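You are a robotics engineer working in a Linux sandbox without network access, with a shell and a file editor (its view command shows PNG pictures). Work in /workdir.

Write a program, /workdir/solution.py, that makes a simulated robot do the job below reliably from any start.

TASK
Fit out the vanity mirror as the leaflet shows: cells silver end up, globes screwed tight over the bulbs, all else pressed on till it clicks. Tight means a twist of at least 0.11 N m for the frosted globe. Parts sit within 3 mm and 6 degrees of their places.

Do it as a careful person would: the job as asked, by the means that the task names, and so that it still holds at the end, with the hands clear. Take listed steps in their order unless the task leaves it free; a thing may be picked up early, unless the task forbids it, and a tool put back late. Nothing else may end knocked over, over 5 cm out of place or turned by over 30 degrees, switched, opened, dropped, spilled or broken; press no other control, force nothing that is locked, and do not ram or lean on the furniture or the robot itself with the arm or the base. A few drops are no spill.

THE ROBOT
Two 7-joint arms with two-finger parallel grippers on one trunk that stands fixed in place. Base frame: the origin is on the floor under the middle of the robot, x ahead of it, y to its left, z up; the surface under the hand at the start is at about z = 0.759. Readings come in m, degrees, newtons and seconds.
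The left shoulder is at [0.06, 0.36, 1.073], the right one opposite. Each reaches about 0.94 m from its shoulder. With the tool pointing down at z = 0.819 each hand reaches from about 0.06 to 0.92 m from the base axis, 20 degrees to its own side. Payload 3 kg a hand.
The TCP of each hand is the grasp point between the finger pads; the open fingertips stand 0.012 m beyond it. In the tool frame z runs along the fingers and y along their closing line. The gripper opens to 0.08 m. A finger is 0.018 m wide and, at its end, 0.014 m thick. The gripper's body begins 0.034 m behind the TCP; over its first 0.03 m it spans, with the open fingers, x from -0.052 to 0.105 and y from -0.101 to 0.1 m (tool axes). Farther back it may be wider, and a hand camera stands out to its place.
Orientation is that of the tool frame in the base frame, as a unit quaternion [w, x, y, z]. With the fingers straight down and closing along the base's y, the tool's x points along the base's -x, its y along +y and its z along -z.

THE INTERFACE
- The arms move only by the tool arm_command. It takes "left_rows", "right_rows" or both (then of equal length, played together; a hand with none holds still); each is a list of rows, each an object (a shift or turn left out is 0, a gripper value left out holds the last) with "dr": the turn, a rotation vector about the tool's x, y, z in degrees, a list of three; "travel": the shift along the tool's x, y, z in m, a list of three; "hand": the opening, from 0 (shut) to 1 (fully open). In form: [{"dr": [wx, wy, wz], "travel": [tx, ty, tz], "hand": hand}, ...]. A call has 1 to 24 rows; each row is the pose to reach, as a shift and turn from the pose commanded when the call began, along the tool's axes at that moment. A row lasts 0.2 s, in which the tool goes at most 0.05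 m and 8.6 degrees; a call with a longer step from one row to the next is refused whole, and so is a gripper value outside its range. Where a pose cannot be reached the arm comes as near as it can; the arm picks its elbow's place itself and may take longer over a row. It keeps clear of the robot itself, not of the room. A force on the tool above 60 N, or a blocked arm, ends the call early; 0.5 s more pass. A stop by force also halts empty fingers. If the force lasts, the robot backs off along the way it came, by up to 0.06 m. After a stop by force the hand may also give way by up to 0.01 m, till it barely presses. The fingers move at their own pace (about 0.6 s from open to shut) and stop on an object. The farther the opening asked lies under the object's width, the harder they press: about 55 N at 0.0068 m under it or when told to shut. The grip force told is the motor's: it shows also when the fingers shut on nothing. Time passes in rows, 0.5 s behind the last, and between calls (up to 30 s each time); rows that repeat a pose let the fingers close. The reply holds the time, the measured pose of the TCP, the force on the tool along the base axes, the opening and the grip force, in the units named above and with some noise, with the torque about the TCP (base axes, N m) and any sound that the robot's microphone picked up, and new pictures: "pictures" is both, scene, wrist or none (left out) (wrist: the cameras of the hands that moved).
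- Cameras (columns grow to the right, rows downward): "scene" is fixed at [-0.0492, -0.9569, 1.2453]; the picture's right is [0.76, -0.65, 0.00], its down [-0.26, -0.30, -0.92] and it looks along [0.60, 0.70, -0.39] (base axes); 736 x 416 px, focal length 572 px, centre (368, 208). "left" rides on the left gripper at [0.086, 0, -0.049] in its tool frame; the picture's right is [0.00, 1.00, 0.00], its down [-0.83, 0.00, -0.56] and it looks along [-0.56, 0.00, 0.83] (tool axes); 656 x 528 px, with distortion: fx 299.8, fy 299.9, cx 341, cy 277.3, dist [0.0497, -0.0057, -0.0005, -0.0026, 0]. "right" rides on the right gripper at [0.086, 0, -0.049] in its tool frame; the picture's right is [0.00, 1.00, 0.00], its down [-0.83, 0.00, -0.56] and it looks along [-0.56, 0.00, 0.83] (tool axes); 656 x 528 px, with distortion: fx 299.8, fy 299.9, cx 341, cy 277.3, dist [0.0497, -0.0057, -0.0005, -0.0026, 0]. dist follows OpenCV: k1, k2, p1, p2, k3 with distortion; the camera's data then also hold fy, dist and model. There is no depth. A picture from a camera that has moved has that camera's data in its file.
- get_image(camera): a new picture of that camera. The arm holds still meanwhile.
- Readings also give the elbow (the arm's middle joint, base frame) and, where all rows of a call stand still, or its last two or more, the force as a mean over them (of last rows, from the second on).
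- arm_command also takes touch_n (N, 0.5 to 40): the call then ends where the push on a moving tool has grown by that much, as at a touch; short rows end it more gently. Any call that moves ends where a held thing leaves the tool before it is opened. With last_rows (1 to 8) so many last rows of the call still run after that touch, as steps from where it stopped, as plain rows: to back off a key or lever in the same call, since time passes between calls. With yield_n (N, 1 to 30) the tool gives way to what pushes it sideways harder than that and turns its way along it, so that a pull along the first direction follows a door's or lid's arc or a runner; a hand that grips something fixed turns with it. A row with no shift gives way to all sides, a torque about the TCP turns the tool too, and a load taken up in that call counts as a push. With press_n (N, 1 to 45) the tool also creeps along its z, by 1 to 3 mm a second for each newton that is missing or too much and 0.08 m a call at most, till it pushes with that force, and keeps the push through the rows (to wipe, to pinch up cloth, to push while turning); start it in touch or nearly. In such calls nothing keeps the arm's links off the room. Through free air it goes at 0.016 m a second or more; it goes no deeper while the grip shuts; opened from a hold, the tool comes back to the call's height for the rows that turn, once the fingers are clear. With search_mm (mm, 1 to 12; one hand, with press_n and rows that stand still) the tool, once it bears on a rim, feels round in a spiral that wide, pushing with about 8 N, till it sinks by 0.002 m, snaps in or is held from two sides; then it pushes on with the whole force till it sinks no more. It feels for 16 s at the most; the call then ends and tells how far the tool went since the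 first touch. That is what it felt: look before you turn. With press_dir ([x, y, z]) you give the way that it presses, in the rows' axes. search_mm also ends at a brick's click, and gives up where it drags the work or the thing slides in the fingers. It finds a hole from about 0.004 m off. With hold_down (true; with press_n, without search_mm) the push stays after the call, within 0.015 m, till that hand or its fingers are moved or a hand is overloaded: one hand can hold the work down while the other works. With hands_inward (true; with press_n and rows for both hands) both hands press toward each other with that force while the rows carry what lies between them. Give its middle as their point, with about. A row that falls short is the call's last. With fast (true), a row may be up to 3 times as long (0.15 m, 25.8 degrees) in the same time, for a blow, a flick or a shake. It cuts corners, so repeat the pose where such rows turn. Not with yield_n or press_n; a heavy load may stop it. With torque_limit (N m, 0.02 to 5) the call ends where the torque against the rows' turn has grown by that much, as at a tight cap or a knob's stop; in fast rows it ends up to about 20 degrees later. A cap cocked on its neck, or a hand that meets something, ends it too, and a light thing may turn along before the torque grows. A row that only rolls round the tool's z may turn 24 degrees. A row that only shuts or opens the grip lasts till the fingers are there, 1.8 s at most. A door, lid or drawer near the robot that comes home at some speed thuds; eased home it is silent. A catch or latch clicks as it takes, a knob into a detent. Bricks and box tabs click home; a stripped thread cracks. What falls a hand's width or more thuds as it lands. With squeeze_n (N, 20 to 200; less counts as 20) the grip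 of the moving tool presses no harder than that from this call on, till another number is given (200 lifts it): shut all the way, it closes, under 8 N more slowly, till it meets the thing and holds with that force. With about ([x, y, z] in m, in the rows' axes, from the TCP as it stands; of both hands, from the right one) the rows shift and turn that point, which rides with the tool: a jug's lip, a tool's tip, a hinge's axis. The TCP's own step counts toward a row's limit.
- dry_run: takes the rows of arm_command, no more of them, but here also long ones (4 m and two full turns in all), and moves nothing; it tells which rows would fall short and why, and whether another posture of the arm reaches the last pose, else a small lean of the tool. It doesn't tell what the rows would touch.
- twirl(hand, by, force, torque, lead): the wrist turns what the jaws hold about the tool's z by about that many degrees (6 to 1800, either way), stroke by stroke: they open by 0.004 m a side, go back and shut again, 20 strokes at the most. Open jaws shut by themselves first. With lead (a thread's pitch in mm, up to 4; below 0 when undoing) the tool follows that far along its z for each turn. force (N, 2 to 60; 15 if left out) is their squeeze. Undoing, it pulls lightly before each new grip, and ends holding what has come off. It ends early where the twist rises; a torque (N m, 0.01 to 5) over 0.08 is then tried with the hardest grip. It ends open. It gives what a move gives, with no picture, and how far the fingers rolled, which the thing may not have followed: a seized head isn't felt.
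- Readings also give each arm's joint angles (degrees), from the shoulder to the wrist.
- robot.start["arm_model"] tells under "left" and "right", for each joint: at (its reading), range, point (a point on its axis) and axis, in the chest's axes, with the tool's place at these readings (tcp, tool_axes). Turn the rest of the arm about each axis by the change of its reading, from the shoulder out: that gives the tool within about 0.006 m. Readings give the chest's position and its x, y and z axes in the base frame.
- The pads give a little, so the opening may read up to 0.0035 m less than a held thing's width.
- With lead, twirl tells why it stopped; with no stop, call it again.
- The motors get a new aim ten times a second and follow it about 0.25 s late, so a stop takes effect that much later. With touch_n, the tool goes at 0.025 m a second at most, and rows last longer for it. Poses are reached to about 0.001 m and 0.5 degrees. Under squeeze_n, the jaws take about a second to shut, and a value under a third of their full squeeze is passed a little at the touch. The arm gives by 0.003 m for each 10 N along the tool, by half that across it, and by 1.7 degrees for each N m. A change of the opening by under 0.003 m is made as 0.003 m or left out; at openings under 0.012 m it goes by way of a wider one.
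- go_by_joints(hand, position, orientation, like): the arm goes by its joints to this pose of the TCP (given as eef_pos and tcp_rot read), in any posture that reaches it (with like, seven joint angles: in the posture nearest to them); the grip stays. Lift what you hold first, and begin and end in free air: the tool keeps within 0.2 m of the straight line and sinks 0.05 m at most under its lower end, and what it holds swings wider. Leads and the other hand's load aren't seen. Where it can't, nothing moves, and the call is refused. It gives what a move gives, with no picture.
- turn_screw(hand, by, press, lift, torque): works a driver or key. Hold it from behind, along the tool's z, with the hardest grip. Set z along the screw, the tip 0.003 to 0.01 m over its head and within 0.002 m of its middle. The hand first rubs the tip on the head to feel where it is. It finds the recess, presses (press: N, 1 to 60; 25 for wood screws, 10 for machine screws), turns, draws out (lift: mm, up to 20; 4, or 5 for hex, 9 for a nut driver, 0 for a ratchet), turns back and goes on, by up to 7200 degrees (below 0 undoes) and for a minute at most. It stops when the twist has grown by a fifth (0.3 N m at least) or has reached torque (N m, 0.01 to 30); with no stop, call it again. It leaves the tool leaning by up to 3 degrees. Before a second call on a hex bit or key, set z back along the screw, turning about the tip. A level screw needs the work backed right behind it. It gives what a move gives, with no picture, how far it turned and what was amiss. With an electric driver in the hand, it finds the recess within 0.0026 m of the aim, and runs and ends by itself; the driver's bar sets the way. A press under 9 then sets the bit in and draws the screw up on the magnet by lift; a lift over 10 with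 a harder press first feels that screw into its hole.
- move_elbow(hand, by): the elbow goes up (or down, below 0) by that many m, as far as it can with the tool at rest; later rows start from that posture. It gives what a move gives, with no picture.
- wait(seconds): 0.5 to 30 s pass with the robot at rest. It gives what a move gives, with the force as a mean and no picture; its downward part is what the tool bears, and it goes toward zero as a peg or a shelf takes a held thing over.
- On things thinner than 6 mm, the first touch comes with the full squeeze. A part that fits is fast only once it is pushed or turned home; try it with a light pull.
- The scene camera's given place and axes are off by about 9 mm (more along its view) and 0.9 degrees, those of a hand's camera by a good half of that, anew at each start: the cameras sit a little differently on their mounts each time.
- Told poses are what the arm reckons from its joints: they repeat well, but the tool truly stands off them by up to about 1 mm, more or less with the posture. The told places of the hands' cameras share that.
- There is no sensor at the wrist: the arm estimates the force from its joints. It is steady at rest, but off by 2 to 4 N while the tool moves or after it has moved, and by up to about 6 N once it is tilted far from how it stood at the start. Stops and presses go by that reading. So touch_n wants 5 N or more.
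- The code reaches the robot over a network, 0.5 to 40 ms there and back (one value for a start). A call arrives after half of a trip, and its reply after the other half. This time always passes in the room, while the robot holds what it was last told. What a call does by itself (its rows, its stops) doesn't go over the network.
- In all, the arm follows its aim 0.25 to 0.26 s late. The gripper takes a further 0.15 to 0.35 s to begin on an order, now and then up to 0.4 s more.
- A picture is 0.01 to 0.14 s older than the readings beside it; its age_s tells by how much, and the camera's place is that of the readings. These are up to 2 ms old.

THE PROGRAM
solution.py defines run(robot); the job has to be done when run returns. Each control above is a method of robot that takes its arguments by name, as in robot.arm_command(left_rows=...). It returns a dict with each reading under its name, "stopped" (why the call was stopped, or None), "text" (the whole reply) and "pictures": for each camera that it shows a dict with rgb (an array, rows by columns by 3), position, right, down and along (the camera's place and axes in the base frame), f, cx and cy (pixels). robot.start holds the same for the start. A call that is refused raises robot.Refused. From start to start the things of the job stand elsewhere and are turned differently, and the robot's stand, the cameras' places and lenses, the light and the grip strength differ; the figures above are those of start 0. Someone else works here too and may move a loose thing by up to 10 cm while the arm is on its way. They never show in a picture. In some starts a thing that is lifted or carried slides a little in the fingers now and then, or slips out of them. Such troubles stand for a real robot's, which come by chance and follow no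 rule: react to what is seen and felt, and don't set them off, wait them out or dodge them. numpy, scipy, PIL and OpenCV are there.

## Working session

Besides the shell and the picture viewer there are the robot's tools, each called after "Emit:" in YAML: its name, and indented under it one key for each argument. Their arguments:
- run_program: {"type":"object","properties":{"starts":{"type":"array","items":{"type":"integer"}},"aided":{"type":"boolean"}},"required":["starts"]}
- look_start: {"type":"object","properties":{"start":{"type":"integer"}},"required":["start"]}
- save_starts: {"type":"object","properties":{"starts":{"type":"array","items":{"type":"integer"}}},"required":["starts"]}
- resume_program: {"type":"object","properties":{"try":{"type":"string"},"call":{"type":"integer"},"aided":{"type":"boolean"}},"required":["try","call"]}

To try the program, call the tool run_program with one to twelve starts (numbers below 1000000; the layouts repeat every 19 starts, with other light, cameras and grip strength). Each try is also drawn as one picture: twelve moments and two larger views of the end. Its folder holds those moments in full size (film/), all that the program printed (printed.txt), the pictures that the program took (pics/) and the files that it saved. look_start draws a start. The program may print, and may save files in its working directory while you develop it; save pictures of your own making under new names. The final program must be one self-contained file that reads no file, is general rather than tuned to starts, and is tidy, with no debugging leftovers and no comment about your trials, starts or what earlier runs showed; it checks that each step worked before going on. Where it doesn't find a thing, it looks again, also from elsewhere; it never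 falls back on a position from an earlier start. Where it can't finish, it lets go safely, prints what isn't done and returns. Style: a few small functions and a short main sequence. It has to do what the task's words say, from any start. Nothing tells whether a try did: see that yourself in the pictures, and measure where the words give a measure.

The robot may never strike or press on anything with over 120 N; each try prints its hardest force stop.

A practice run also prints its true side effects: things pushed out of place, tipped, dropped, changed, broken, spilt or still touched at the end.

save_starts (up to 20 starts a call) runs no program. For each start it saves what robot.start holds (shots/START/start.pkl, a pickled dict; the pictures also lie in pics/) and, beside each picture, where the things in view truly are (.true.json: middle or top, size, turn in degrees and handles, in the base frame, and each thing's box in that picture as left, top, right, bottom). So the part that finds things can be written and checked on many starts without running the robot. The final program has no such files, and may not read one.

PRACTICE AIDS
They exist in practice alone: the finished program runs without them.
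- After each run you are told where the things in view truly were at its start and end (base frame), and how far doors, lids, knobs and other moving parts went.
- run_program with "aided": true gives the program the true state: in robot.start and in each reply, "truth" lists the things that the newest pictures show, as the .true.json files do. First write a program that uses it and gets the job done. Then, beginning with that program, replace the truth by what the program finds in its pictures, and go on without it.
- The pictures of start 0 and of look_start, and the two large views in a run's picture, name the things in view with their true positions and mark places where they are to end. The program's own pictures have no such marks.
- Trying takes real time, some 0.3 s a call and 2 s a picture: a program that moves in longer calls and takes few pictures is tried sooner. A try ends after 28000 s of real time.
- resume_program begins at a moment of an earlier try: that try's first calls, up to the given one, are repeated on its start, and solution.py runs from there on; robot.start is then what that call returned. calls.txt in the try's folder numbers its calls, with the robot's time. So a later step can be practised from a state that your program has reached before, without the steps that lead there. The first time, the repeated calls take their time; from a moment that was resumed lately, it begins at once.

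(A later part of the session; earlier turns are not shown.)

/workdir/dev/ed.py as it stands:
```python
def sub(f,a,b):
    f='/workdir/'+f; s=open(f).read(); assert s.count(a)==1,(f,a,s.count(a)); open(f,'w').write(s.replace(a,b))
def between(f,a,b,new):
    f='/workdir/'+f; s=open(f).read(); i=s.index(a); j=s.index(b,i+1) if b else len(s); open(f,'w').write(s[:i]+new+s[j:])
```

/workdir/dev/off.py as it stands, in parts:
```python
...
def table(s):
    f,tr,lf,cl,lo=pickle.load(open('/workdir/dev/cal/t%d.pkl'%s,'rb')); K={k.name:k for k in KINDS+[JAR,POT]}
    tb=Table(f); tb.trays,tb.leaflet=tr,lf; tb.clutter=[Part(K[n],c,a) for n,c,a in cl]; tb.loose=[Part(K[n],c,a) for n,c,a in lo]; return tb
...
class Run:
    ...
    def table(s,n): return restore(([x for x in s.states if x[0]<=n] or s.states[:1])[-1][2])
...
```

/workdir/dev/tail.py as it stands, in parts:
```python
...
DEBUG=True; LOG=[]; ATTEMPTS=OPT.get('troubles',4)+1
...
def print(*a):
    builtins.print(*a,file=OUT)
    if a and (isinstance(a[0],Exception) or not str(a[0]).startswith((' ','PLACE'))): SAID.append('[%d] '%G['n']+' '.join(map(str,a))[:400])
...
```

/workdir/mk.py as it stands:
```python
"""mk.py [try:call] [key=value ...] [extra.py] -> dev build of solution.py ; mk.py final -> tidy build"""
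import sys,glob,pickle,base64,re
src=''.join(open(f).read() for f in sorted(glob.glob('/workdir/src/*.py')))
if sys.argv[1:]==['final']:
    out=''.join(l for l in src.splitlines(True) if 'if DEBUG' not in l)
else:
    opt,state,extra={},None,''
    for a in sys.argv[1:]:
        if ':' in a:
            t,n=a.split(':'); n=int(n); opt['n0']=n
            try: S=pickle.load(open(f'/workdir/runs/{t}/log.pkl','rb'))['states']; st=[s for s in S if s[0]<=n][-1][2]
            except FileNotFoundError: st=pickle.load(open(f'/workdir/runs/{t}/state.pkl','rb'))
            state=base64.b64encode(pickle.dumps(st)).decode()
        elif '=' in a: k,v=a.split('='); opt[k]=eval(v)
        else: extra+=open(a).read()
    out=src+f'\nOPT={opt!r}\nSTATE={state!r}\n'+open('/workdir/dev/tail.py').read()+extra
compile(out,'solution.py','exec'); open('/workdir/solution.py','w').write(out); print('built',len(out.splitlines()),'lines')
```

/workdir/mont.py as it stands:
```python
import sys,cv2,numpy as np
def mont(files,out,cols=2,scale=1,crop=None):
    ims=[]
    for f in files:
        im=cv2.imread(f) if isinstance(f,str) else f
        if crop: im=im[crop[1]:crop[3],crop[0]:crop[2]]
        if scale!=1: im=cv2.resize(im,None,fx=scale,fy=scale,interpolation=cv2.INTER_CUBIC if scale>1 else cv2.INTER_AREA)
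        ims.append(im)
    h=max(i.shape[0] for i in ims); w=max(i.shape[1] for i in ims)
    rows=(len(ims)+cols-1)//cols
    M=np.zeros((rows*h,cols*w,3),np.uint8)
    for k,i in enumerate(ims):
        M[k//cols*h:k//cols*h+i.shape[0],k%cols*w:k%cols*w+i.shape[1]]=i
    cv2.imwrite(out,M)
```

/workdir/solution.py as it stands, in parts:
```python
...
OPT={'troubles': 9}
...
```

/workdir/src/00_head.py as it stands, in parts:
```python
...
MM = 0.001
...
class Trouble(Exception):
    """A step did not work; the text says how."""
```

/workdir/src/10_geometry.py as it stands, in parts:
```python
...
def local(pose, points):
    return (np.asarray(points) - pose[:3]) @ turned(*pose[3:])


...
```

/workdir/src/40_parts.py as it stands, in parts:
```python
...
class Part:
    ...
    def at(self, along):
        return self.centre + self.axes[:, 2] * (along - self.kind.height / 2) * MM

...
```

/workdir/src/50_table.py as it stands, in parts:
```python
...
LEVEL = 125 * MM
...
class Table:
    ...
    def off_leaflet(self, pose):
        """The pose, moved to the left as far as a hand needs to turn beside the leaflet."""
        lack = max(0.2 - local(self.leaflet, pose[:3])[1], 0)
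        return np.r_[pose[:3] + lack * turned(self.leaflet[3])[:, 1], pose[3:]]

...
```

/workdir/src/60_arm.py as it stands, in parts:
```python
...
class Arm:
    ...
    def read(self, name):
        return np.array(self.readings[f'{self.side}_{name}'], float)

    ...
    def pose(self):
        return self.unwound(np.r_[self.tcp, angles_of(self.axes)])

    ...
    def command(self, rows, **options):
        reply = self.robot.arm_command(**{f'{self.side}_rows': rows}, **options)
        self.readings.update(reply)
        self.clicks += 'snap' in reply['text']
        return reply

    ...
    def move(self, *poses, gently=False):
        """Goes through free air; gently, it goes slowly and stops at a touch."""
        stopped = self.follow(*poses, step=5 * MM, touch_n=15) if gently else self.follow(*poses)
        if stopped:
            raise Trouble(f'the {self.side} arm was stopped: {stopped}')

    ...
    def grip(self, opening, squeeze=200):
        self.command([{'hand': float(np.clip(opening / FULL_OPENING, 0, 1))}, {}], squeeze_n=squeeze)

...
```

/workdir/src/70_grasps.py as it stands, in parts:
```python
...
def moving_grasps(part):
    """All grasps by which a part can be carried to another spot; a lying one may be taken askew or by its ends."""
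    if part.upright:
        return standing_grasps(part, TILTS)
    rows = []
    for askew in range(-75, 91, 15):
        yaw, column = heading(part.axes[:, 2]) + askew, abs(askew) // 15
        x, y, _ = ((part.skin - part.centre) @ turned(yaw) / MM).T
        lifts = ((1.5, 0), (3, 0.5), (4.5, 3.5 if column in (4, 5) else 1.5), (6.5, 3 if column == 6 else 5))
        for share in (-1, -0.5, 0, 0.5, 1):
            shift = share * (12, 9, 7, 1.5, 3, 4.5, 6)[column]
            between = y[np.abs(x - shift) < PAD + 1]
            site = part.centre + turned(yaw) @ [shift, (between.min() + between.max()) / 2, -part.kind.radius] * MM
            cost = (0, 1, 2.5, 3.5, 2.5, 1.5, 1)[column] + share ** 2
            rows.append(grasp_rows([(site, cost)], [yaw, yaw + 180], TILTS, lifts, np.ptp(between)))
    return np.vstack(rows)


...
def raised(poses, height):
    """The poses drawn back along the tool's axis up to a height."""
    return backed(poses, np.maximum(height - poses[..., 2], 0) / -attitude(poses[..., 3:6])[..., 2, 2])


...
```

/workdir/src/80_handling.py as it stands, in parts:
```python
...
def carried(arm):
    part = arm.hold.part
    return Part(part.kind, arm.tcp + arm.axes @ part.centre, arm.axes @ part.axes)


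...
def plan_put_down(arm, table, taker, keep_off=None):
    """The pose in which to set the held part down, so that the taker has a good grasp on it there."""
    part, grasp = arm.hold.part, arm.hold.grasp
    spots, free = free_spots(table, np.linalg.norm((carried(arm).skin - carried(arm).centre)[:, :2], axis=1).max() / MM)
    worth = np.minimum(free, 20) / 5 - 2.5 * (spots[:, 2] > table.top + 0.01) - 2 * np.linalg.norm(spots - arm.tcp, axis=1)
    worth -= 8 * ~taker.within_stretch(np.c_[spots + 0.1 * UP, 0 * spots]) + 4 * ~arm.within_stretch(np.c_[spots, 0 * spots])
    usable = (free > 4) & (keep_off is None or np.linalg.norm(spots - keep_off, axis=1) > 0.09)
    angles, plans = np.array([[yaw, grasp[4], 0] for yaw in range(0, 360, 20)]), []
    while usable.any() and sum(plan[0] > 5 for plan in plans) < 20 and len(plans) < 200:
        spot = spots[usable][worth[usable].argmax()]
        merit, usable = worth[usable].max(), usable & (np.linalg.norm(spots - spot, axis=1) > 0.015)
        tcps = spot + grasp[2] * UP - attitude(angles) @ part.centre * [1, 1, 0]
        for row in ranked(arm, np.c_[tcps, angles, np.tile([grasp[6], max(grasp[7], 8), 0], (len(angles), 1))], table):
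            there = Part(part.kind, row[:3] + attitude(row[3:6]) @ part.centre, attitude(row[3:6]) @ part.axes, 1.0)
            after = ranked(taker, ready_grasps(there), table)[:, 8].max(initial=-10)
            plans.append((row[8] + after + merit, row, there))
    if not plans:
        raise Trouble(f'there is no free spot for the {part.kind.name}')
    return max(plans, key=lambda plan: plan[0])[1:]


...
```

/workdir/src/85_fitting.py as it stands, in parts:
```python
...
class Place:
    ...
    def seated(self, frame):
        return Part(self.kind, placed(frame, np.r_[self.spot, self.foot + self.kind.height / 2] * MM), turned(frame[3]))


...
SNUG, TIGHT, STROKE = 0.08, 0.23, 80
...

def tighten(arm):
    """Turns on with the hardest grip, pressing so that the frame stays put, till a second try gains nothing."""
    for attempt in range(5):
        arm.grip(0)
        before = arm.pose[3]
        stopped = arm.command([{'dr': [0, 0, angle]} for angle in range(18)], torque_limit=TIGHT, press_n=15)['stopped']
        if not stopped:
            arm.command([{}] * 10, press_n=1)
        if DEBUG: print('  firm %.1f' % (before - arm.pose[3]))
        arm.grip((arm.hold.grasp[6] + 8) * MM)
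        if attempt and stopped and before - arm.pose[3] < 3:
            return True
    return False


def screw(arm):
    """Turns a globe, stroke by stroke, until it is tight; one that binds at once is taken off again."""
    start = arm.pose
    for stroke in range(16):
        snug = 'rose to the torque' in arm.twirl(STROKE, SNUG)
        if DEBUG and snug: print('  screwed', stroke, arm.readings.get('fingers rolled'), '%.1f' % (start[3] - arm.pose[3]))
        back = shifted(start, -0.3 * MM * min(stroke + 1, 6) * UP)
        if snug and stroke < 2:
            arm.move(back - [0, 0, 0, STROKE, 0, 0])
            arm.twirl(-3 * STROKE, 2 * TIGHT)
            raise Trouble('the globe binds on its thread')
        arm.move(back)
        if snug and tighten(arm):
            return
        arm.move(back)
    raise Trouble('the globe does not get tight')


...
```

Emit:
run_program:
  starts: [55,56,57,58,59,60,61,62]

```text
start 55: the program ran to its end; ended at 2149 s after 994 calls; force stops 0; side effects: none; picture: runs/034_start55/film.png
truly, at the start (base frame, m): vanity mirror frame middle [0.499, 0.172, 0.785], turned -80.0 degrees; battery cell middle [0.543, 0.564, 0.795], turned 121.0 degrees; battery cell middle [0.565, 0.461, 0.795], turned -51.0 degrees; small bulb middle [0.522, -0.258, 0.776], turned -97.0 degrees; small bulb middle [0.61, -0.03, 0.776], turned -175.0 degrees; small bulb middle [0.427, 0.419, 0.776], turned -58.0 degrees; small bulb middle [0.488, -0.033, 0.776], turned -76.0 degrees; frosted globe middle [0.469, 0.552, 0.79], turned -80.0 degrees; frosted globe middle [0.549, -0.058, 0.79], turned -82.0 degrees; frosted globe middle [0.483, 0.473, 0.79], turned -80.0 degrees; frosted globe middle [0.561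, -0.137, 0.79], turned -82.0 degrees; frosted globe middle [0.497, 0.394, 0.79], turned -80.0 degrees; frosted globe middle [0.65, -0.23, 0.79], turned -107.0 degrees; battery cover middle [0.558, 0.405, 0.782], turned -80.0 degrees; dimmer knob middle [0.611, -0.104, 0.778], turned 7.0 degrees; magnifying mirror middle [0.628, -0.167, 0.778], turned -82.0 degrees
truly, at the end (base frame, m): vanity mirror frame middle [0.499, 0.172, 0.785], turned -80.0 degrees; frosted globe middle [0.546, 0.301, 0.81], turned 80.0 degrees; frosted globe middle [0.424, 0.2, 0.81], turned 179.0 degrees; frosted globe middle [0.56, 0.224, 0.81], turned 81.0 degrees; frosted globe middle [0.574, 0.148, 0.81], turned -162.0 degrees; frosted globe middle [0.41, 0.277, 0.81], turned 141.0 degrees; frosted globe middle [0.438, 0.123, 0.81], turned 150.0 degrees; battery cover middle [0.523, 0.041, 0.811], turned -80.0 degrees; dimmer knob middle [0.513, 0.094, 0.797], turned 37.0 degrees; magnifying mirror middle [0.485, 0.251, 0.795], turned -142.0 degrees; left bulb tray middle [0.49, 0.474, 0.775], turned -80.0 degrees; vanity mirror leaflet middle [0.608, -0.494, 0.898], turned -81.0 degrees
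truly, parts that move: brush washer button slides from 0 (shut) to 4 (open) mm: -0 at the start, -0 to -0 on the way, -0 at the end; brush washer disc turns from 0 (shut) to 360 (open) degrees: 0 at the start, 0 to 0 on the way, 0 at the end; pencil drawer slides from 0 (shut) to 343 (open) mm: 0 at the start, 0 to 0 on the way, 0 at the end
[90] slid cell | [92] slid cell | [127] slid cover | [357] the left arm was stopped: stopped in row 13 (left hand): the held thing left the tool; the commanded pose is now the measured one | [358] the bulb slipped out of the fingers | [994] END fitted 17 calls 994 looks 155

start 56: the program ran to its end; ended at 2079 s after 964 calls; force stops 0; side effects: none; picture: runs/034_start56/film.png
truly, at the start (base frame, m): vanity mirror frame middle [0.596, 0.13, 0.78], turned -87.0 degrees; battery cell middle [0.657, 0.534, 0.791], turned -179.0 degrees; battery cell middle [0.641, 0.429, 0.791], turned -87.0 degrees; small bulb middle [0.658, -0.162, 0.772], turned 27.0 degrees; small bulb middle [0.665, 0.411, 0.772], turned 30.0 degrees; small bulb middle [0.706, -0.043, 0.767], turned -170.0 degrees; small bulb middle [0.484, 0.314, 0.767], turned 69.0 degrees; small bulb middle [0.682, -0.287, 0.772], turned 141.0 degrees; frosted globe middle [0.575, 0.515, 0.785], turned -87.0 degrees; frosted globe middle [0.61, -0.105, 0.785], turned -86.0 degrees; frosted globe middle [0.579, 0.436, 0.785], turned -87.0 degrees; frosted globe middle [0.616, -0.184, 0.785], turned -86.0 degrees; frosted globe middle [0.583, 0.356, 0.785], turned -87.0 degrees; frosted globe middle [0.621, -0.264, 0.785], turned -86.0 degrees; battery cover middle [0.645, 0.359, 0.777], turned -87.0 degrees; dimmer knob middle [0.558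, -0.17, 0.773], turned 158.0 degrees
truly, at the end (base frame, m): vanity mirror frame middle [0.595, 0.13, 0.78], turned -87.0 degrees; frosted globe middle [0.662, 0.175, 0.805], turned 62.0 degrees; frosted globe middle [0.524, 0.167, 0.805], turned 173.0 degrees; frosted globe middle [0.666, 0.097, 0.805], turned 153.0 degrees; frosted globe middle [0.657, 0.253, 0.805], turned 144.0 degrees; frosted globe middle [0.52, 0.245, 0.805], turned 125.0 degrees; frosted globe middle [0.528, 0.089, 0.805], turned -47.0 degrees; battery cover middle [0.602, -0.002, 0.807], turned -87.0 degrees; dimmer knob middle [0.599, 0.051, 0.792], turned 178.0 degrees; magnifying mirror middle [0.591, 0.21, 0.791], turned -6.0 degrees
truly, parts that move: brush washer button slides from 0 (shut) to 4 (open) mm: -0 at the start, -0 to -0 on the way, -0 at the end; brush washer disc turns from 0 (shut) to 360 (open) degrees: 0 at the start, 0 to 0 on the way, 0 at the end; hair clip drawer slides from 0 (shut) to 343 (open) mm: 0 at the start, 0 to 0 on the way, 0 at the end; pencil drawer slides from 0 (shut) to 343 (open) mm: 0 at the start, 0 to 0 on the way, 0 at the end; compact drawer slides from 0 (shut) to 343 (open) mm: 0 at the start, 0 to 0 on the way, 0 at the end
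[964] END fitted 17 calls 964 looks 140

start 57: the program ran to its end; ended at 2267 s after 1059 calls; force stops 0; side effects: none; picture: runs/034_start57/film.png
truly, at the start (base frame, m): vanity mirror frame middle [0.581, 0.14, 0.779], turned -87.0 degrees; battery cell middle [0.48, 0.555, 0.789], turned 54.0 degrees; battery cell middle [0.598, 0.43, 0.789], turned 81.0 degrees; small bulb middle [0.674, -0.142, 0.771], turned -76.0 degrees; small bulb middle [0.597, 0.314, 0.766], turned -26.0 degrees; small bulb middle [0.496, -0.042, 0.766], turned 170.0 degrees; small bulb middle [0.509, 0.367, 0.78], turned -87.0 degrees; small bulb middle [0.538, -0.156, 0.771], turned 72.0 degrees; frosted globe middle [0.552, 0.529, 0.784], turned -87.0 degrees; frosted globe middle [0.602, -0.083, 0.784], turned -88.0 degrees; frosted globe middle [0.556, 0.449, 0.784], turned -87.0 degrees; frosted globe middle [0.605, -0.163, 0.784], turned -88.0 degrees; frosted globe middle [0.561, 0.369, 0.784], turned -87.0 degrees; frosted globe middle [0.572, -0.265, 0.784], turned 13.0 degrees; battery cover middle [0.623, 0.373, 0.776], turned -87.0 degrees; dimmer knob middle [0.546, -0.198, 0.772], turned -134.0 degrees
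truly, at the end (base frame, m): vanity mirror frame middle [0.582, 0.14, 0.779], turned -87.0 degrees; frosted globe middle [0.653, 0.106, 0.804], turned 63.0 degrees; frosted globe middle [0.507, 0.255, 0.804], turned 152.0 degrees; frosted globe middle [0.511, 0.177, 0.804], turned 32.0 degrees; frosted globe middle [0.645, 0.262, 0.804], turned 142.0 degrees; frosted globe middle [0.649, 0.184, 0.804], turned 73.0 degrees; frosted globe middle [0.515, 0.099, 0.804], turned -66.0 degrees; battery cover middle [0.589, 0.007, 0.805], turned -87.0 degrees; dimmer knob middle [0.586, 0.061, 0.791], turned -94.0 degrees; magnifying mirror middle [0.578, 0.22, 0.79], turned 132.0 degrees; vanity mirror leaflet middle [0.618, -0.524, 0.892], turned -87.0 degrees; left bulb tray middle [0.564, 0.45, 0.769], turned -87.0 degrees
[168] the fingers did not shut on the magnifying mirror | [1059] END fitted 17 calls 1059 looks 146

start 58: the program ran to its end; ended at 2106 s after 972 calls; force stops 0; side effects: none; picture: runs/034_start58/film.png
truly, at the start (base frame, m): vanity mirror frame middle [0.538, 0.188, 0.774], turned -80.0 degrees; battery cell middle [0.532, 0.592, 0.784], turned -158.0 degrees; battery cell middle [0.541, 0.478, 0.784], turned -81.0 degrees; small bulb middle [0.414, 0.549, 0.774], turned -81.0 degrees; small bulb middle [0.464, -0.098, 0.76], turned 81.0 degrees; small bulb middle [0.435, 0.356, 0.765], turned 105.0 degrees; small bulb middle [0.535, 0.001, 0.76], turned -22.0 degrees; small bulb middle [0.582, 0.519, 0.76], turned -12.0 degrees; small bulb middle [0.517, -0.088, 0.765], turned -153.0 degrees; frosted globe middle [0.465, 0.557, 0.779], turned -81.0 degrees; frosted globe middle [0.566, -0.055, 0.779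], turned -81.0 degrees; frosted globe middle [0.478, 0.478, 0.779], turned -81.0 degrees; frosted globe middle [0.648, -0.098, 0.779], turned 101.0 degrees; frosted globe middle [0.491, 0.399, 0.779], turned -81.0 degrees; frosted globe middle [0.486, -0.189, 0.774], turned 151.0 degrees; battery cover middle [0.552, 0.409, 0.771], turned -81.0 degrees
truly, at the end (base frame, m): vanity mirror frame middle [0.539, 0.189, 0.774], turned -80.0 degrees; frosted globe middle [0.613, 0.164, 0.799], turned 140.0 degrees; frosted globe middle [0.45, 0.294, 0.799], turned 170.0 degrees; frosted globe middle [0.6, 0.241, 0.799], turned 179.0 degrees; frosted globe middle [0.464, 0.217, 0.799], turned -50.0 degrees; frosted globe middle [0.586, 0.318, 0.799], turned -170.0 degrees; frosted globe middle [0.477, 0.14, 0.799], turned 80.0 degrees; battery cover middle [0.561, 0.058, 0.8], turned 100.0 degrees; dimmer knob middle [0.552, 0.111, 0.786], turned -108.0 degrees; magnifying mirror middle [0.525, 0.267, 0.784], turned -85.0 degrees; left bulb tray middle [0.486, 0.48, 0.764], turned -81.0 degrees; vanity mirror leaflet middle [0.634, -0.484, 0.887], turned -80.0 degrees
[145] the fingers did not shut on the magnifying mirror | [972] END fitted 17 calls 972 looks 144

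start 59: the program ran to its end; ended at 2433 s after 1107 calls; force stops 0; side effects: none; picture: runs/034_start59/film.png
truly, at the start (base frame, m): vanity mirror frame middle [0.647, 0.1, 0.779], turned -100.0 degrees; battery cell middle [0.758, 0.487, 0.789], turned -104.0 degrees; battery cell middle [0.744, 0.388, 0.789], turned -98.0 degrees; small bulb middle [0.646, 0.518, 0.77], turned -25.0 degrees; small bulb middle [0.726, -0.127, 0.765], turned 92.0 degrees; small bulb middle [0.618, 0.393, 0.771], turned -137.0 degrees; small bulb middle [0.55, -0.184, 0.77], turned -31.0 degrees; small bulb middle [0.789, 0.315, 0.765], turned 83.0 degrees; small bulb middle [0.574, -0.081, 0.765], turned -37.0 degrees; frosted globe middle [0.695, 0.486, 0.784], turned -98.0 degrees; frosted globe middle [0.612, -0.144, 0.784], turned -98.0 degrees; frosted globe middle [0.684, 0.407, 0.784], turned -98.0 degrees; frosted globe middle [0.601, -0.223, 0.784], turned -98.0 degrees; frosted globe middle [0.673, 0.327, 0.784], turned -98.0 degrees; frosted globe middle [0.59, -0.303, 0.784], turned -98.0 degrees; battery cover middle [0.735, 0.319, 0.776], turned -98.0 degrees
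truly, at the end (base frame, m): vanity mirror frame middle [0.647, 0.1, 0.779], turned -99.0 degrees; frosted globe middle [0.598, 0.229, 0.804], turned 93.0 degrees; frosted globe middle [0.709, 0.052, 0.804], turned 171.0 degrees; frosted globe middle [0.734, 0.206, 0.804], turned 72.0 degrees; frosted globe middle [0.586, 0.152, 0.804], turned 162.0 degrees; frosted globe middle [0.722, 0.129, 0.804], turned 72.0 degrees; frosted globe middle [0.573, 0.075, 0.804], turned -27.0 degrees; battery cover middle [0.625, -0.031, 0.805], turned -100.0 degrees; dimmer knob middle [0.634, 0.022, 0.791], turned 159.0 degrees; magnifying mirror middle [0.66, 0.179, 0.789], turned -28.0 degrees; vanity mirror leaflet middle [0.541, -0.575, 0.892], turned -98.0 degrees
truly, parts that move: brush washer button slides from 0 (shut) to 4 (open) mm: -0 at the start, -0 to -0 on the way, -0 at the end; brush washer disc turns from 0 (shut) to 360 (open) degrees: 0 at the start, 0 to 0 on the way, 0 at the end; pencil drawer slides from 0 (shut) to 343 (open) mm: 0 at the start, 0 to 0 on the way, 0 at the end
[707] the fingers did not shut on the bulb | [1107] END fitted 17 calls 1107 looks 159

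start 60: the program ran to its end; ended at 2594 s after 1118 calls; force stops 0; side effects: none; picture: runs/034_start60/film.png
truly, at the start (base frame, m): vanity mirror frame middle [0.487, 0.065, 0.782], turned -103.0 degrees; battery cell middle [0.676, 0.441, 0.792], turned 157.0 degrees; battery cell middle [0.655, 0.332, 0.792], turned 31.0 degrees; small bulb middle [0.544, 0.493, 0.773], turned 20.0 degrees; small bulb middle [0.555, -0.152, 0.768], turned 102.0 degrees; small bulb middle [0.488, 0.288, 0.773], turned 91.0 degrees; small bulb middle [0.503, -0.395, 0.768], turned -111.0 degrees; small bulb middle [0.505, 0.357, 0.773], turned 46.0 degrees; small bulb middle [0.375, -0.101, 0.768], turned -173.0 degrees; frosted globe middle [0.599, 0.451, 0.786], turned -105.0 degrees; frosted globe middle [0.443, -0.179, 0.786], turned -103.0 degrees; frosted globe middle [0.578, 0.374, 0.786], turned -105.0 degrees; frosted globe middle [0.515, -0.192, 0.786], turned 99.0 degrees; frosted globe middle [0.557, 0.296, 0.786], turned -105.0 degrees; frosted globe middle [0.406, -0.335, 0.786], turned -103.0 degrees; battery cover middle [0.617, 0.28, 0.779], turned -105.0 degrees
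truly, at the end (base frame, m): vanity mirror frame middle [0.486, 0.065, 0.782], turned -104.0 degrees; frosted globe middle [0.447, 0.197, 0.807], turned 85.0 degrees; frosted globe middle [0.581, 0.164, 0.807], turned 116.0 degrees; frosted globe middle [0.545, 0.013, 0.807], turned 25.0 degrees; frosted globe middle [0.41, 0.045, 0.807], turned -2.0 degrees; frosted globe middle [0.563, 0.089, 0.807], turned 55.0 degrees; frosted globe middle [0.429, 0.121, 0.807], turned -169.0 degrees; battery cover middle [0.455, -0.064, 0.808], turned -103.0 degrees; dimmer knob middle [0.468, -0.012, 0.793], turned -10.0 degrees; magnifying mirror middle [0.505, 0.143, 0.792], turned -63.0 degrees; vanity mirror leaflet middle [0.351, -0.604, 0.895], turned -103.0 degrees; right bulb tray middle [0.431, -0.257, 0.769], turned -104.0 degrees; water beaker middle [0.524, -0.563, 0.807], turned -103.0 degrees; bangle middle [0.57, -0.456, 0.765], turned -13.0 degrees; wig middle [0.518, -0.783, 0.943], turned 47.0 degrees
[550] the fingers did not shut on the bulb | [1004] the globe is not where it was seen | [1118] END fitted 17 calls 1118 looks 200

start 61: the program ran to its end; ended at 2702 s after 1215 calls; force stops 0; side effects: none; picture: runs/034_start61/film.png
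truly, at the start (base frame, m): vanity mirror frame middle [0.703, 0.186, 0.788], turned -100.0 degrees; battery cell middle [0.822, 0.612, 0.798], turned 48.0 degrees; battery cell middle [0.796, 0.462, 0.798], turned 107.0 degrees; small bulb middle [0.83, 0.575, 0.78], turned 2.0 degrees; small bulb middle [0.55, -0.174, 0.775], turned -124.0 degrees; small bulb middle [0.636, 0.48, 0.775], turned 55.0 degrees; small bulb middle [0.74, -0.101, 0.78], turned 135.0 degrees; small bulb middle [0.833, 0.372, 0.775], turned -155.0 degrees; small bulb middle [0.57, -0.049, 0.775], turned -116.0 degrees; frosted globe middle [0.651, 0.609, 0.788], turned 94.0 degrees; frosted globe middle [0.666, -0.026, 0.793], turned -98.0 degrees; frosted globe middle [0.738, 0.509, 0.793], turned -98.0 degrees; frosted globe middle [0.656, -0.105, 0.793], turned -98.0 degrees; frosted globe middle [0.727, 0.43, 0.793], turned -98.0 degrees; frosted globe middle [0.645, -0.185, 0.793], turned -98.0 degrees; battery cover middle [0.789, 0.422, 0.785], turned -98.0 degrees
truly, at the end (base frame, m): vanity mirror frame middle [0.701, 0.186, 0.788], turned -99.0 degrees; frosted globe middle [0.652, 0.314, 0.813], turned -95.0 degrees; frosted globe middle [0.763, 0.139, 0.813], turned 172.0 degrees; frosted globe middle [0.776, 0.216, 0.813], turned 62.0 degrees; frosted globe middle [0.639, 0.237, 0.813], turned 141.0 degrees; frosted globe middle [0.788, 0.293, 0.813], turned 92.0 degrees; frosted globe middle [0.627, 0.16, 0.813], turned -177.0 degrees; battery cover middle [0.68, 0.055, 0.814], turned -99.0 degrees; dimmer knob middle [0.688, 0.108, 0.8], turned -127.0 degrees; magnifying mirror middle [0.714, 0.265, 0.799], turned 33.0 degrees; vanity mirror leaflet middle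 [0.616, -0.458, 0.901], turned -98.0 degrees
truly, parts that move: brush washer button slides from 0 (shut) to 4 (open) mm: -0 at the start, -0 to -0 on the way, -0 at the end
[63] the left arm was stopped: stopped in row 7 (left hand): the held thing left the tool; the commanded pose is now the measured one | [64] the cell slipped out of the fingers | [458] the right arm was stopped: stopped in row 9 (right hand): the held thing left the tool; the commanded pose is now the measured one | [459] the bulb slipped out of the fingers | [912] the fingers did not shut on the globe | [1122] slid globe | [1215] END fitted 17 calls 1215 looks 192

start 62: the program ran to its end; ended at 2582 s after 1147 calls; force stops 0; side effects: none; picture: runs/034_start62/film.png
truly, at the start (base frame, m): vanity mirror frame middle [0.541, 0.17, 0.775], turned -89.0 degrees; battery cell middle [0.577, 0.542, 0.785], turned -87.0 degrees; battery cell middle [0.58, 0.482, 0.785], turned -87.0 degrees; small bulb middle [0.6, 0.575, 0.766], turned -105.0 degrees; small bulb middle [0.449, -0.269, 0.761], turned -87.0 degrees; small bulb middle [0.463, 0.374, 0.766], turned -173.0 degrees; small bulb middle [0.507, -0.048, 0.766], turned 2.0 degrees; small bulb middle [0.641, 0.453, 0.761], turned 99.0 degrees; small bulb middle [0.458, -0.221, 0.761], turned 85.0 degrees; frosted globe middle [0.513, 0.569, 0.779], turned -87.0 degrees; frosted globe middle [0.571, -0.061, 0.779], turned -89.0 degrees; frosted globe middle [0.517, 0.489, 0.779], turned -87.0 degrees; frosted globe middle [0.573, -0.141, 0.779], turned -89.0 degrees; frosted globe middle [0.462, 0.436, 0.779], turned -170.0 degrees; frosted globe middle [0.574, -0.221, 0.779], turned -89.0 degrees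; battery cover middle [0.583, 0.412, 0.772], turned -87.0 degrees
truly, at the end (base frame, m): vanity mirror frame middle [0.54, 0.171, 0.775], turned -89.0 degrees; frosted globe middle [0.606, 0.292, 0.799], turned 156.0 degrees; frosted globe middle [0.472, 0.132, 0.799], turned -179.0 degrees; frosted globe middle [0.61, 0.136, 0.799], turned 133.0 degrees; frosted globe middle [0.608, 0.214, 0.799], turned -139.0 degrees; frosted globe middle [0.47, 0.21, 0.799], turned 14.0 degrees; frosted globe middle [0.468, 0.288, 0.799], turned 83.0 degrees; battery cover middle [0.543, 0.039, 0.801], turned -89.0 degrees; dimmer knob middle [0.542, 0.092, 0.786], turned 28.0 degrees; magnifying mirror middle [0.538, 0.251, 0.785], turned -139.0 degrees; vanity mirror leaflet middle [0.536, -0.513, 0.887], turned -88.0 degrees; left bulb tray middle [0.525, 0.489, 0.764], turned -87.0 degrees
truly, parts that move: brush washer button slides from 0 (shut) to 4 (open) mm: -0 at the start, -0 to -0 on the way, -0 at the end; second black hair claw jaw turns from 0 (shut) to 40 (open) degrees: -0 at the start, -0 to -0 on the way, -0 at the end; brush washer disc turns from 0 (shut) to 360 (open) degrees: 0 at the start, 0 to 0 on the way, 0 at the end; pencil drawer slides from 0 (shut) to 343 (open) mm: 0 at the start, 0 to 0 on the way, 0 at the end
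[397] the bulb is not where it was seen | [770] no bulb comes to hand | [1147] END fitted 17 calls 1147 looks 184
```

```bash
cd /workdir && for r in 55 57 58 61; do echo == $r; grep -B5 -A5 "slipped\|did not shut" runs/034_start$r/log.txt | grep -v "mark\|LOOSE" | cut -c1-170; done; echo == 62; grep -B42 -A12 "comes to hand" runs/034_start62/log.txt | grep -v "mark" | cut -c1-200
```

```text
== 55
  pick left bulb shift [0.  0.1 1. ] turn -1.0 merit 0.74 grasp [-74.8   0.    0.   31.8  12.    2.8] lift 0.8
   short 0.8
    [357] ['heard: thud', 'stopped in row 13 (left hand): the held thing left the tool; the commanded pose is now the measured one']
the left arm was stopped: stopped in row 13 (left hand): the held thing left the tool; the commanded pose is now the measured one
the bulb slipped out of the fingers
PLACE 7 bulb (69, -78) t 613.0
 move left bulb lying [  77.  -101.    -5.5] worth 2.8 carry
  pick left bulb shift [ 0.4 -2.   0.6] turn 2.0 merit 0.78 grasp [-54.7   0.    0.   32.5  12.    2.8] lift 1.5
== 57
PLACE 3 magnifying mirror (0, 39) t 238.6
 move right magnifying mirror upright [  67.5 -386.6  -19.5] worth 5.0 carry
  pick right magnifying mirror shift [-0.3 -0.4  0.9] turn 0.0 merit 0.41 grasp [30.   0.   0.  48.  12.   5.1] lift 3.8
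   short 0.2
the fingers did not shut on the magnifying mirror
PLACE 3 magnifying mirror (0, 39) t 279.1
 move right magnifying mirror upright [  26.7 -424.4  -19.4] worth 3.9 carry
  pick right magnifying mirror shift [ 0.3  0.5 -0.1] turn 0.0 merit 0.78 grasp [70.  30.   0.  48.  12.   3.9] lift 4.1
== 58
PLACE 3 magnifying mirror (0, 39) t 222.7
 move left magnifying mirror upright [  46.9 -406.8  -19.7] worth 7.5 fit
  pick left magnifying mirror shift [-0.6  0.5 -0.1] turn 0.0 merit 0.53 grasp [220.    0.    0.   48.    7.    4.5] lift 3.7
   short 0.7
the fingers did not shut on the magnifying mirror
PLACE 3 magnifying mirror (0, 39) t 256.8
 move left magnifying mirror upright [ -15.4 -379.3  -19.7] worth 8.5 fit
  pick left magnifying mirror shift [-0.5  1.   0.2] turn 0.0 merit 0.69 grasp [290.    0.    0.   48.   12.    5.5] lift 4.0
== 61
  pick left cell shift [ 0.6 -0.6 -0.9] turn 0.0 merit 0.72 grasp [320.    0.    0.   14.   12.    5.5] lift 37.9
   short 0.4
    [63] ['stopped in row 7 (left hand): the held thing left the tool; the commanded pose is now the measured one']
the left arm was stopped: stopped in row 7 (left hand): the held thing left the tool; the commanded pose is now the measured one
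the cell slipped out of the fingers
PLACE 0 cell (11.5, -173.6) t 132.4
 move left cell upright [ 45.2 399.2  -3.2] worth 4.9 carry
  pick left cell shift [ 1.2 -0.6 -0.7] turn 0.0 merit 0.67 grasp [330.  -15.    0.   14.   12.    4.9] lift 37.7
--
  pick right bulb shift [ 0.9 -0.1  0.7] turn -7.6 merit 0.78 grasp [-3.1  0.   0.  32.5 12.   2.7] lift 0.8
   short 0.9
    [458] ['stopped in row 9 (right hand): the held thing left the tool; the commanded pose is now the measured one']
the right arm was stopped: stopped in row 9 (right hand): the held thing left the tool; the commanded pose is now the measured one
the bulb slipped out of the fingers
PLACE 6 bulb (69, 0) t 831.9
 move right bulb lying [ -88.3 -422.7  -26.4] worth 2.4 carry
  pick right bulb shift [-0.8  0.2 -0.3] turn 0.8 merit 0.88 grasp [-4.6  0.   0.  31.8 12.   2.4] lift 1.9
--
PLACE 11 globe (69, 78) t 1772.9
 move left globe upright [-16.8 203.9  -9. ] worth 8.5 fit
  pick left globe shift [-0.3 -0.1 -0.1] turn 0.0 merit 0.54 grasp [320.    0.    0.   37.8  12.    5.5] lift 11.9
   short 0.4
the fingers did not shut on the globe
PLACE 11 globe (69, 78) t 1798.5
 move left globe upright [ 31.5 190.4  -9.6] worth 8.5 fit
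  pick left globe shift [ 0.1  0.2 -0. ] turn 0.0 merit 0.94 grasp [320.    0.    0.   37.8  12.    5.5] lift 12.0
== 62
  seen [-0.  -0.   0.7] merit 0.68
PLACE 10 bulb (-69, -78) t 1231.8
 move left globe upright [-18.9 357.7  -9.1] worth -1.5 carry
  pick left globe shift [-0.4  0.2  0.4] turn 0.0 merit 0.89 grasp [340.    0.    0.   37.8  12.    5.5] lift 11.6
   short 0.7
 move left globe upright [-22.9 354.5  -8.7] worth -1.5 carry
  pick left globe shift [0.2 0.  0.2] turn 0.0 merit 0.95 grasp [340.    0.    0.   37.8  12.    5.5] lift 12.0
   short 0.9
 move left globe upright [-22.9 354.5  -8.6] worth -1.5 carry
  pick left globe shift [-0.1  0.  -0.2] turn -0.0 merit 0.92 grasp [340.    0.    0.   37.8  12.    5.5] lift 12.1
   short 0.9
 move left globe upright [-22.9 354.5  -8.8] worth -1.5 carry
  pick left globe shift [-0.1  0.2  0.2] turn -0.0 merit 0.91 grasp [340.    0.    0.   37.8  12.    5.5] lift 11.9
   short 0.5
 move left globe upright [-22.9 354.5  -8.6] worth -1.5 carry
  pick left globe shift [ 0.1 -0.4  0.1] turn -0.0 merit 0.93 grasp [340.    0.    0.   37.8  12.    5.5] lift 12.1
   short 0.3
 move left globe upright [-22.9 354.5  -8.6] worth -1.5 carry
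  pick left globe shift [0.4 0.  0. ] turn 0.0 merit 0.92 grasp [340.    0.    0.   37.8  12.    5.5] lift 12.1
   short 1.3
 move left globe upright [-22.9 354.5  -8.5] worth -1.5 carry
  pick left globe shift [-0.6  0.1 -0.1] turn 0.0 merit 0.92 grasp [340.    0.    0.   37.8  12.    5.5] lift 12.1
   short 0.5
 move left globe upright [-22.9 354.5  -8.6] worth -1.5 carry
  pick left globe shift [ 0.4 -0.3 -0.3] turn 0.0 merit 0.91 grasp [340.    0.    0.   37.8  12.    5.5] lift 12.0
   short 0.7
 move left globe upright [-22.9 354.5  -8.9] worth -1.5 carry
  pick left globe shift [-0.7 -0.4  0.2] turn 0.0 merit 0.93 grasp [340.    0.    0.   37.8  12.    5.5] lift 11.8
   short 0.6
 move left globe upright [-22.9 354.5  -8.8] worth -1.5 carry
  pick left globe shift [ 0.4 -0.4  0. ] turn 0.0 merit 0.90 grasp [340.    0.    0.   37.8  12.    5.5] lift 11.9
   short 0.5
no bulb comes to hand
PLACE 10 bulb (-69, -78) t 1524.1
  LOOSE [('glo', 0.97, 27, -274), ('glo', 0.95, -73, 226), ('glo', 0.92, -16, 278), ('glo', 0.92, 26, -434), ('glo', 0.91, 26, -354), ('glo', 0.89, -22, 354), ('bul', 0.87, 68, 362)]
 move left bulb lying [ 68.4 361.5 -22. ] worth -0.9 carry
  pick left bulb shift [0.3 0.2 0.3] turn 0.7 merit 0.85 grasp [12.8 30.   0.  31.8  7.  -0.9] lift 2.9
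   short 0.4
 move right bulb lying [  71.2 -319.1  -21.7] worth 7.0 fit
  pick right bulb shift [-2.9  1.2  1.1] turn -32.5 merit 0.71 grasp [-50.   0.   0.  13.   7.   4.] lift 1.6
 move right bulb lying [  68.3 -317.9  -20.7] worth 4.3 carry
  pick right bulb shift [ 0.6  0.1 -0.5] turn 0.2 merit 0.80 grasp [ 7.5  0.   0.  31.  12.   4.3] lift 2.7
```

```bash
cd /workdir && for r in 55 56 57 58 59 60 61 62; do grep "screwed\|firm" runs/034_start$r/log.txt | tr -d '\n' | sed 's/  screwed/ |/g; s/  firm/ f/g'; echo; done; grep -h "calibration share" runs/034*/log.txt | tr -d '\n'; cat dev/off.py
```

```text
 | 6 32.0 13.1 f 15.8 f 0.3 | 6 42.0 6.0 f 12.0 f 0.6 | 6 42.0 8.3 f 12.3 f 0.3 | 6 42.0 4.5 f 12.6 f 0.2 | 6 42.0 6.3 f 16.7 f 1.3 | 6 42.0 9.3 f 9.9 f 0.0
 | 6 42.0 10.5 f 5.8 f 0.3 | 6 42.0 8.5 f 9.0 f 0.1 | 6 42.0 4.2 f 7.4 f 3.6 f 0.1 | 6 42.0 10.7 f 3.4 f 1.9 | 6 42.0 9.1 f 6.7 f 0.0 | 6 43.0 6.7 f 12.5 f 0.2
 | 6 48.0 9.0 f 8.4 f 0.0 | 6 32.0 10.5 f 16.6 f 1.3 | 7 32.0 8.0 f 6.8 f 10.6 f -0.0 | 6 32.0 9.4 f 16.3 f -0.0 | 7 32.0 9.4 f 15.8 f 1.9 | 6 32.0 11.1 f 16.3 f 0.3
 | 6 42.0 9.9 f 8.0 f 2.7 | 6 42.0 7.0 f 1.8 f 16.8 f 1.5 | 6 42.0 6.0 f 13.9 f 0.3 | 6 42.0 6.9 f 11.7 f 0.2 | 6 42.0 8.6 f 16.9 f 2.1 | 7 42.0 6.4 f 16.9 f 3.1 f 0.3
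 | 6 42.0 6.7 f 11.0 f 0.2 | 6 42.0 9.8 f 8.5 f 0.2 | 6 42.0 6.9 f 11.0 f -0.1 | 6 42.0 6.5 f 10.0 f -0.1 | 6 42.0 5.1 f 8.3 f 3.4 f -0.0 | 6 42.0 5.5 f 9.8 f -0.0
 | 6 41.0 8.4 f 12.6 f 0.0 | 6 41.0 6.1 f 12.5 f 0.3 | 6 42.0 7.4 f 12.0 f 0.2 | 6 42.0 6.8 f 11.1 f 0.1 | 6 42.0 8.2 f 9.9 f 0.1 | 6 42.0 9.6 f 10.1 f 0.1
 | 6 42.0 6.3 f 3.7 f 7.1 f -0.1 | 6 42.0 2.9 f 3.1 f 10.6 f 0.6 | 6 42.0 3.6 f 15.9 f 0.2 | 6 48.0 16.5 f 0.2 f 0.2 | 6 42.0 2.6 f 16.0 f 0.5 | 6 32.0 11.6 f 13.1 f 2.2
 | 6 42.0 5.4 f 2.0 f 8.7 f 1.8 | 6 42.0 6.4 f 11.0 f 0.2 | 6 42.0 9.2 f 9.2 f 0.1 | 7 42.0 5.0 f 12.0 f 0.7 | 6 60.0 68.0 f 5.5 f 1.6 | 6 42.0 8.5 f 5.9 f 2.3
  calibration share 0.80 5  calibration share 0.76 4  calibration share 0.82 5  calibration share 0.78 4  calibration share 0.80 5  calibration share 0.75 4  calibration share 0.82 5  calibration share 0.81 4  calibration share 0.85 5  calibration share 0.82 4  calibration share 0.84 5  calibration share 0.84 4  calibration share 0.85 5  calibration share 0.80 4  calibration share 0.83 5  calibration share 0.81 4DEBUG=True
import glob,pickle,sys,time,os
sys.path.insert(0,'/workdir')
exec(''.join(open(f).read() for f in sorted(glob.glob('/workdir/src/*.py'))))
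from mont import mont
np.set_printoptions(precision=2,suppress=True,linewidth=200)
SETS={int(f.split('start')[1].split('/')[0]):f for f in sorted(glob.glob('/workdir/runs/01[1-4]_start*/shots.pkl'))}
def load(s,cal=True):
    sh=pickle.load(open(SETS[s],'rb')); cams={'left':Camera(),'right':Camera()}
    vs=[View(cams[p['side']],p,p['p'],p['R'],p['w']) for p in sh]
    for v in vs: v.tag,v.side,v.truth=v.picture['tag'],v.picture['side'],v.picture['truth'] or []
    fr=None
    if cal:
        c=pickle.load(open('/workdir/dev/cal/%d.pkl'%s,'rb')); fr=c['frame']
        for k in cams: cams[k].offset=c[k]
    return vs,cams,fr
def truth(vs):
    T={}
    for v in vs:
        for t in v.truth:
            k=[k for k in T if k[0]==t['name'] and np.linalg.norm(np.array(k[1])-t['centre'])<0.006]
            if not k: T[(t['name'],tuple(t['centre']))]=t
    return list(T.values())
def draw(view,pts,scale=2,im=None,col=(0,255,0)):
    if im is None: im=cv2.resize(view.picture['rgb'][...,::-1],None,fx=scale,fy=scale,interpolation=cv2.INTER_CUBIC)
    for u in (view.project(pts[:,:3])+.5)*scale-.5:
        if np.isfinite(u).all() and abs(u).max()<1e4: cv2.circle(im,(int(round(u[0])),int(round(u[1]))),1,col,-1)
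    return im
def crop(view,pt,half,size=240,pts=None):
    u=view.project(np.array(pt)); h=half/np.linalg.norm(pt-view.eye)*330; k=size/2/h
    M=np.array([[k,0,size/2-k*u[0]],[0,k,size/2-k*u[1]]]); im=cv2.warpAffine(view.picture['rgb'][...,::-1],M,(size,size),flags=cv2.INTER_CUBIC)
    if pts is not None:
        for q in view.project(pts[:,:3])*k+M[:,2]:
            if np.isfinite(q).all(): cv2.circle(im,(int(round(q[0])),int(round(q[1]))),1,(255,0,255),-1)
    return im
NAMES={'cell':CELL,'cover':COVER,'magni':MIRROR,'knob':KNOB,'bulb':BULB,'globe':GLOBE}
def kind_of(t):
    k=[k for n,k in NAMES.items() if n in t['name']]; return k[0] if k else None
_load=load
def load(s,cal=True):
    vs,cams,fr=_load(s,cal)
    if cal:
        band = placed(fr, lattice(np.arange(-80, 81, 10), [-145, -105], [-10]).reshape(-1, 3) * MM)
        for k,c in cams.items(): c.white=np.median(np.vstack([pick_pixels(v.rgb,v.project(band))[v.shows(v.project(band))] for v in vs if v.side==k and v.tag=='cal']),0)
    return vs,cams,fr
def ray(v,uv):
    p=v.picture; K=np.array([[p['f'],0,p['cx']],[0,p['fy'],p['cy']],[0,0,1]])
    n=cv2.undistortPoints(np.array(uv,float).reshape(-1,1,2),K,np.array(p['dist'])).ravel()
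    return v.told@Rotation.from_rotvec(v.camera.offset[3:]).as_matrix()@np.r_[n,1]
def onz(v,uv,z):
    d=ray(v,uv); return v.eye+d*(z-v.eye[2])/d[2]
def table(s):
    f,tr,lf,cl,lo=pickle.load(open('/workdir/dev/cal/t%d.pkl'%s,'rb')); K={k.name:k for k in KINDS+[JAR,POT]}
    tb=Table(f); tb.trays,tb.leaflet=tr,lf; tb.clutter=[Part(K[n],c,a) for n,c,a in cl]; tb.loose=[Part(K[n],c,a) for n,c,a in lo]; return tb
KBY={k.name:k for k in KINDS+[JAR,POT]}
def restore(st):
    t=Table(st['frame']); t.trays,t.leaflet=st['trays'],st['leaflet']; t.top=st['trays'][0][2]
    t.clutter,t.loose=([Part(KBY[n],c,a,m) for n,c,a,m in st[k]] for k in ('clutter','loose')); t.fitted=PLACES[:st.get('fitted',0)]; t.tried=list(st.get('tried',[])); return t
class Run:
    def __init__(s,name):
        s.dir='/workdir/runs/'+name; L=pickle.load(open(s.dir+'/log.pkl','rb')); s.states=L['states']; s.looks={l['n']:l for l in L['looks']}
        s.cams=dict(zip(('left','right'),[Camera(*c) for c in s.states[0][2]['cams']])) if s.states else {'left':Camera(),'right':Camera()}
    def file(s,n):
        F=sorted([f for f in glob.glob(s.dir+'/pics/*.png') if 'scene' not in f],key=lambda f:int(os.path.basename(f).split('_')[0]))
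        return F[-len(s.looks):][list(s.looks).index(n)]
    def table(s,n): return restore(([x for x in s.states if x[0]<=n] or s.states[:1])[-1][2])
    def view(s,n):
        l=s.looks[n]; pic=dict(l['pic'],rgb=cv2.imread(s.file(n))[...,::-1].copy())
        v=View(s.cams[l['side']],pic,l['p'],l['R'],l['w']); v.n=n; v.log=l
        v.held=l['hold'] and Part(KBY[l['hold'][0]],l['p']+l['R']@l['hold'][1],l['R']@l['hold'][2]); return v
```

```bash
cd /workdir && python - <<'E'
exec(open('/workdir/dev/ed.py').read())
sub('src/70_grasps.py',"lifts = ((1.5, 0), (3, 0.5), (4.5, 3.5 if column in (4, 5) else 1.5), (6.5, 3 if column == 6 else 5))","lifts = ((1.5, 0), (3, 0.5), (4.5, 2.5 if column in (4, 5) else 1.5), (6.5, 3 if column == 6 else 5))")
sub('src/70_grasps.py',"cost = (0, 1, 2.5, 3.5, 2.5, 1.5, 1)[column]","cost = (0, 1, 2.5, 3.5, 4, 3.2, 1)[column]")
sub('src/80_handling.py',"axis=1) > 0.09)","axis=1) > 0.13)")
between('src/85_fitting.py',"def tighten(arm):","def screw(",'''def tighten(arm):
    """Turns on with the hardest grip, pressing so that the frame stays put, till two more tries gain nothing."""
    gains = []
    for _ in range(6):
        arm.grip(0)
        before = arm.pose[3]
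        if not arm.command([{'dr': [0, 0, angle]} for angle in range(18)], torque_limit=TIGHT, press_n=15)['stopped']:
            arm.command([{}] * 10, press_n=1)
        gains.append(before - arm.pose[3])
        if DEBUG: print('  firm %.1f' % gains[-1])
        arm.grip((arm.hold.grasp[6] + 8) * MM)
        if len(gains) > 2 and sum(gains[-2:]) < 5:
            return True
    return False


''')
E
cat > dev/x23.py <<'E'
_aim=aim; DROPPED=set(); RNG=np.random.default_rng(OPT.get('seed',0))
def aim(arm,table,place):
    k=len(table.fitted)
    if k not in DROPPED and k in OPT['drop']:
        DROPPED.add(k); a=raised(arm.pose,table.top+LEVEL); b=np.r_[place.seated(table.frame).centre[:2],a[2:]]; u=RNG.uniform(-0.4,0.8)
        if u<0: arm.move(a+(arm.pose-a)*(-u/0.5))
        else: arm.move(a); arm.move(table.off_leaflet(a+(b-a)*u))
        print('DROP',place.kind.name,(local(table.frame,carried(arm).at(0))/MM).round())
        arm.grip(arm.opening+0.012); arm.grip(0); raise Trouble('dropped')
    return _aim(arm,table,place)
E
python mk.py upto=5 troubles=3 'drop=[0,2,3,4]' dev/x23.py; grep -n -A2 "PLACE 11" runs/034_start56/log.txt
```

```text
built 1644 lines
179:PLACE 11 globe (69, 78) t 1244.3
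180- move left globe upright [   3.7 -355.8   -8.9] worth 8.5 fit
181-    [688] mark
```

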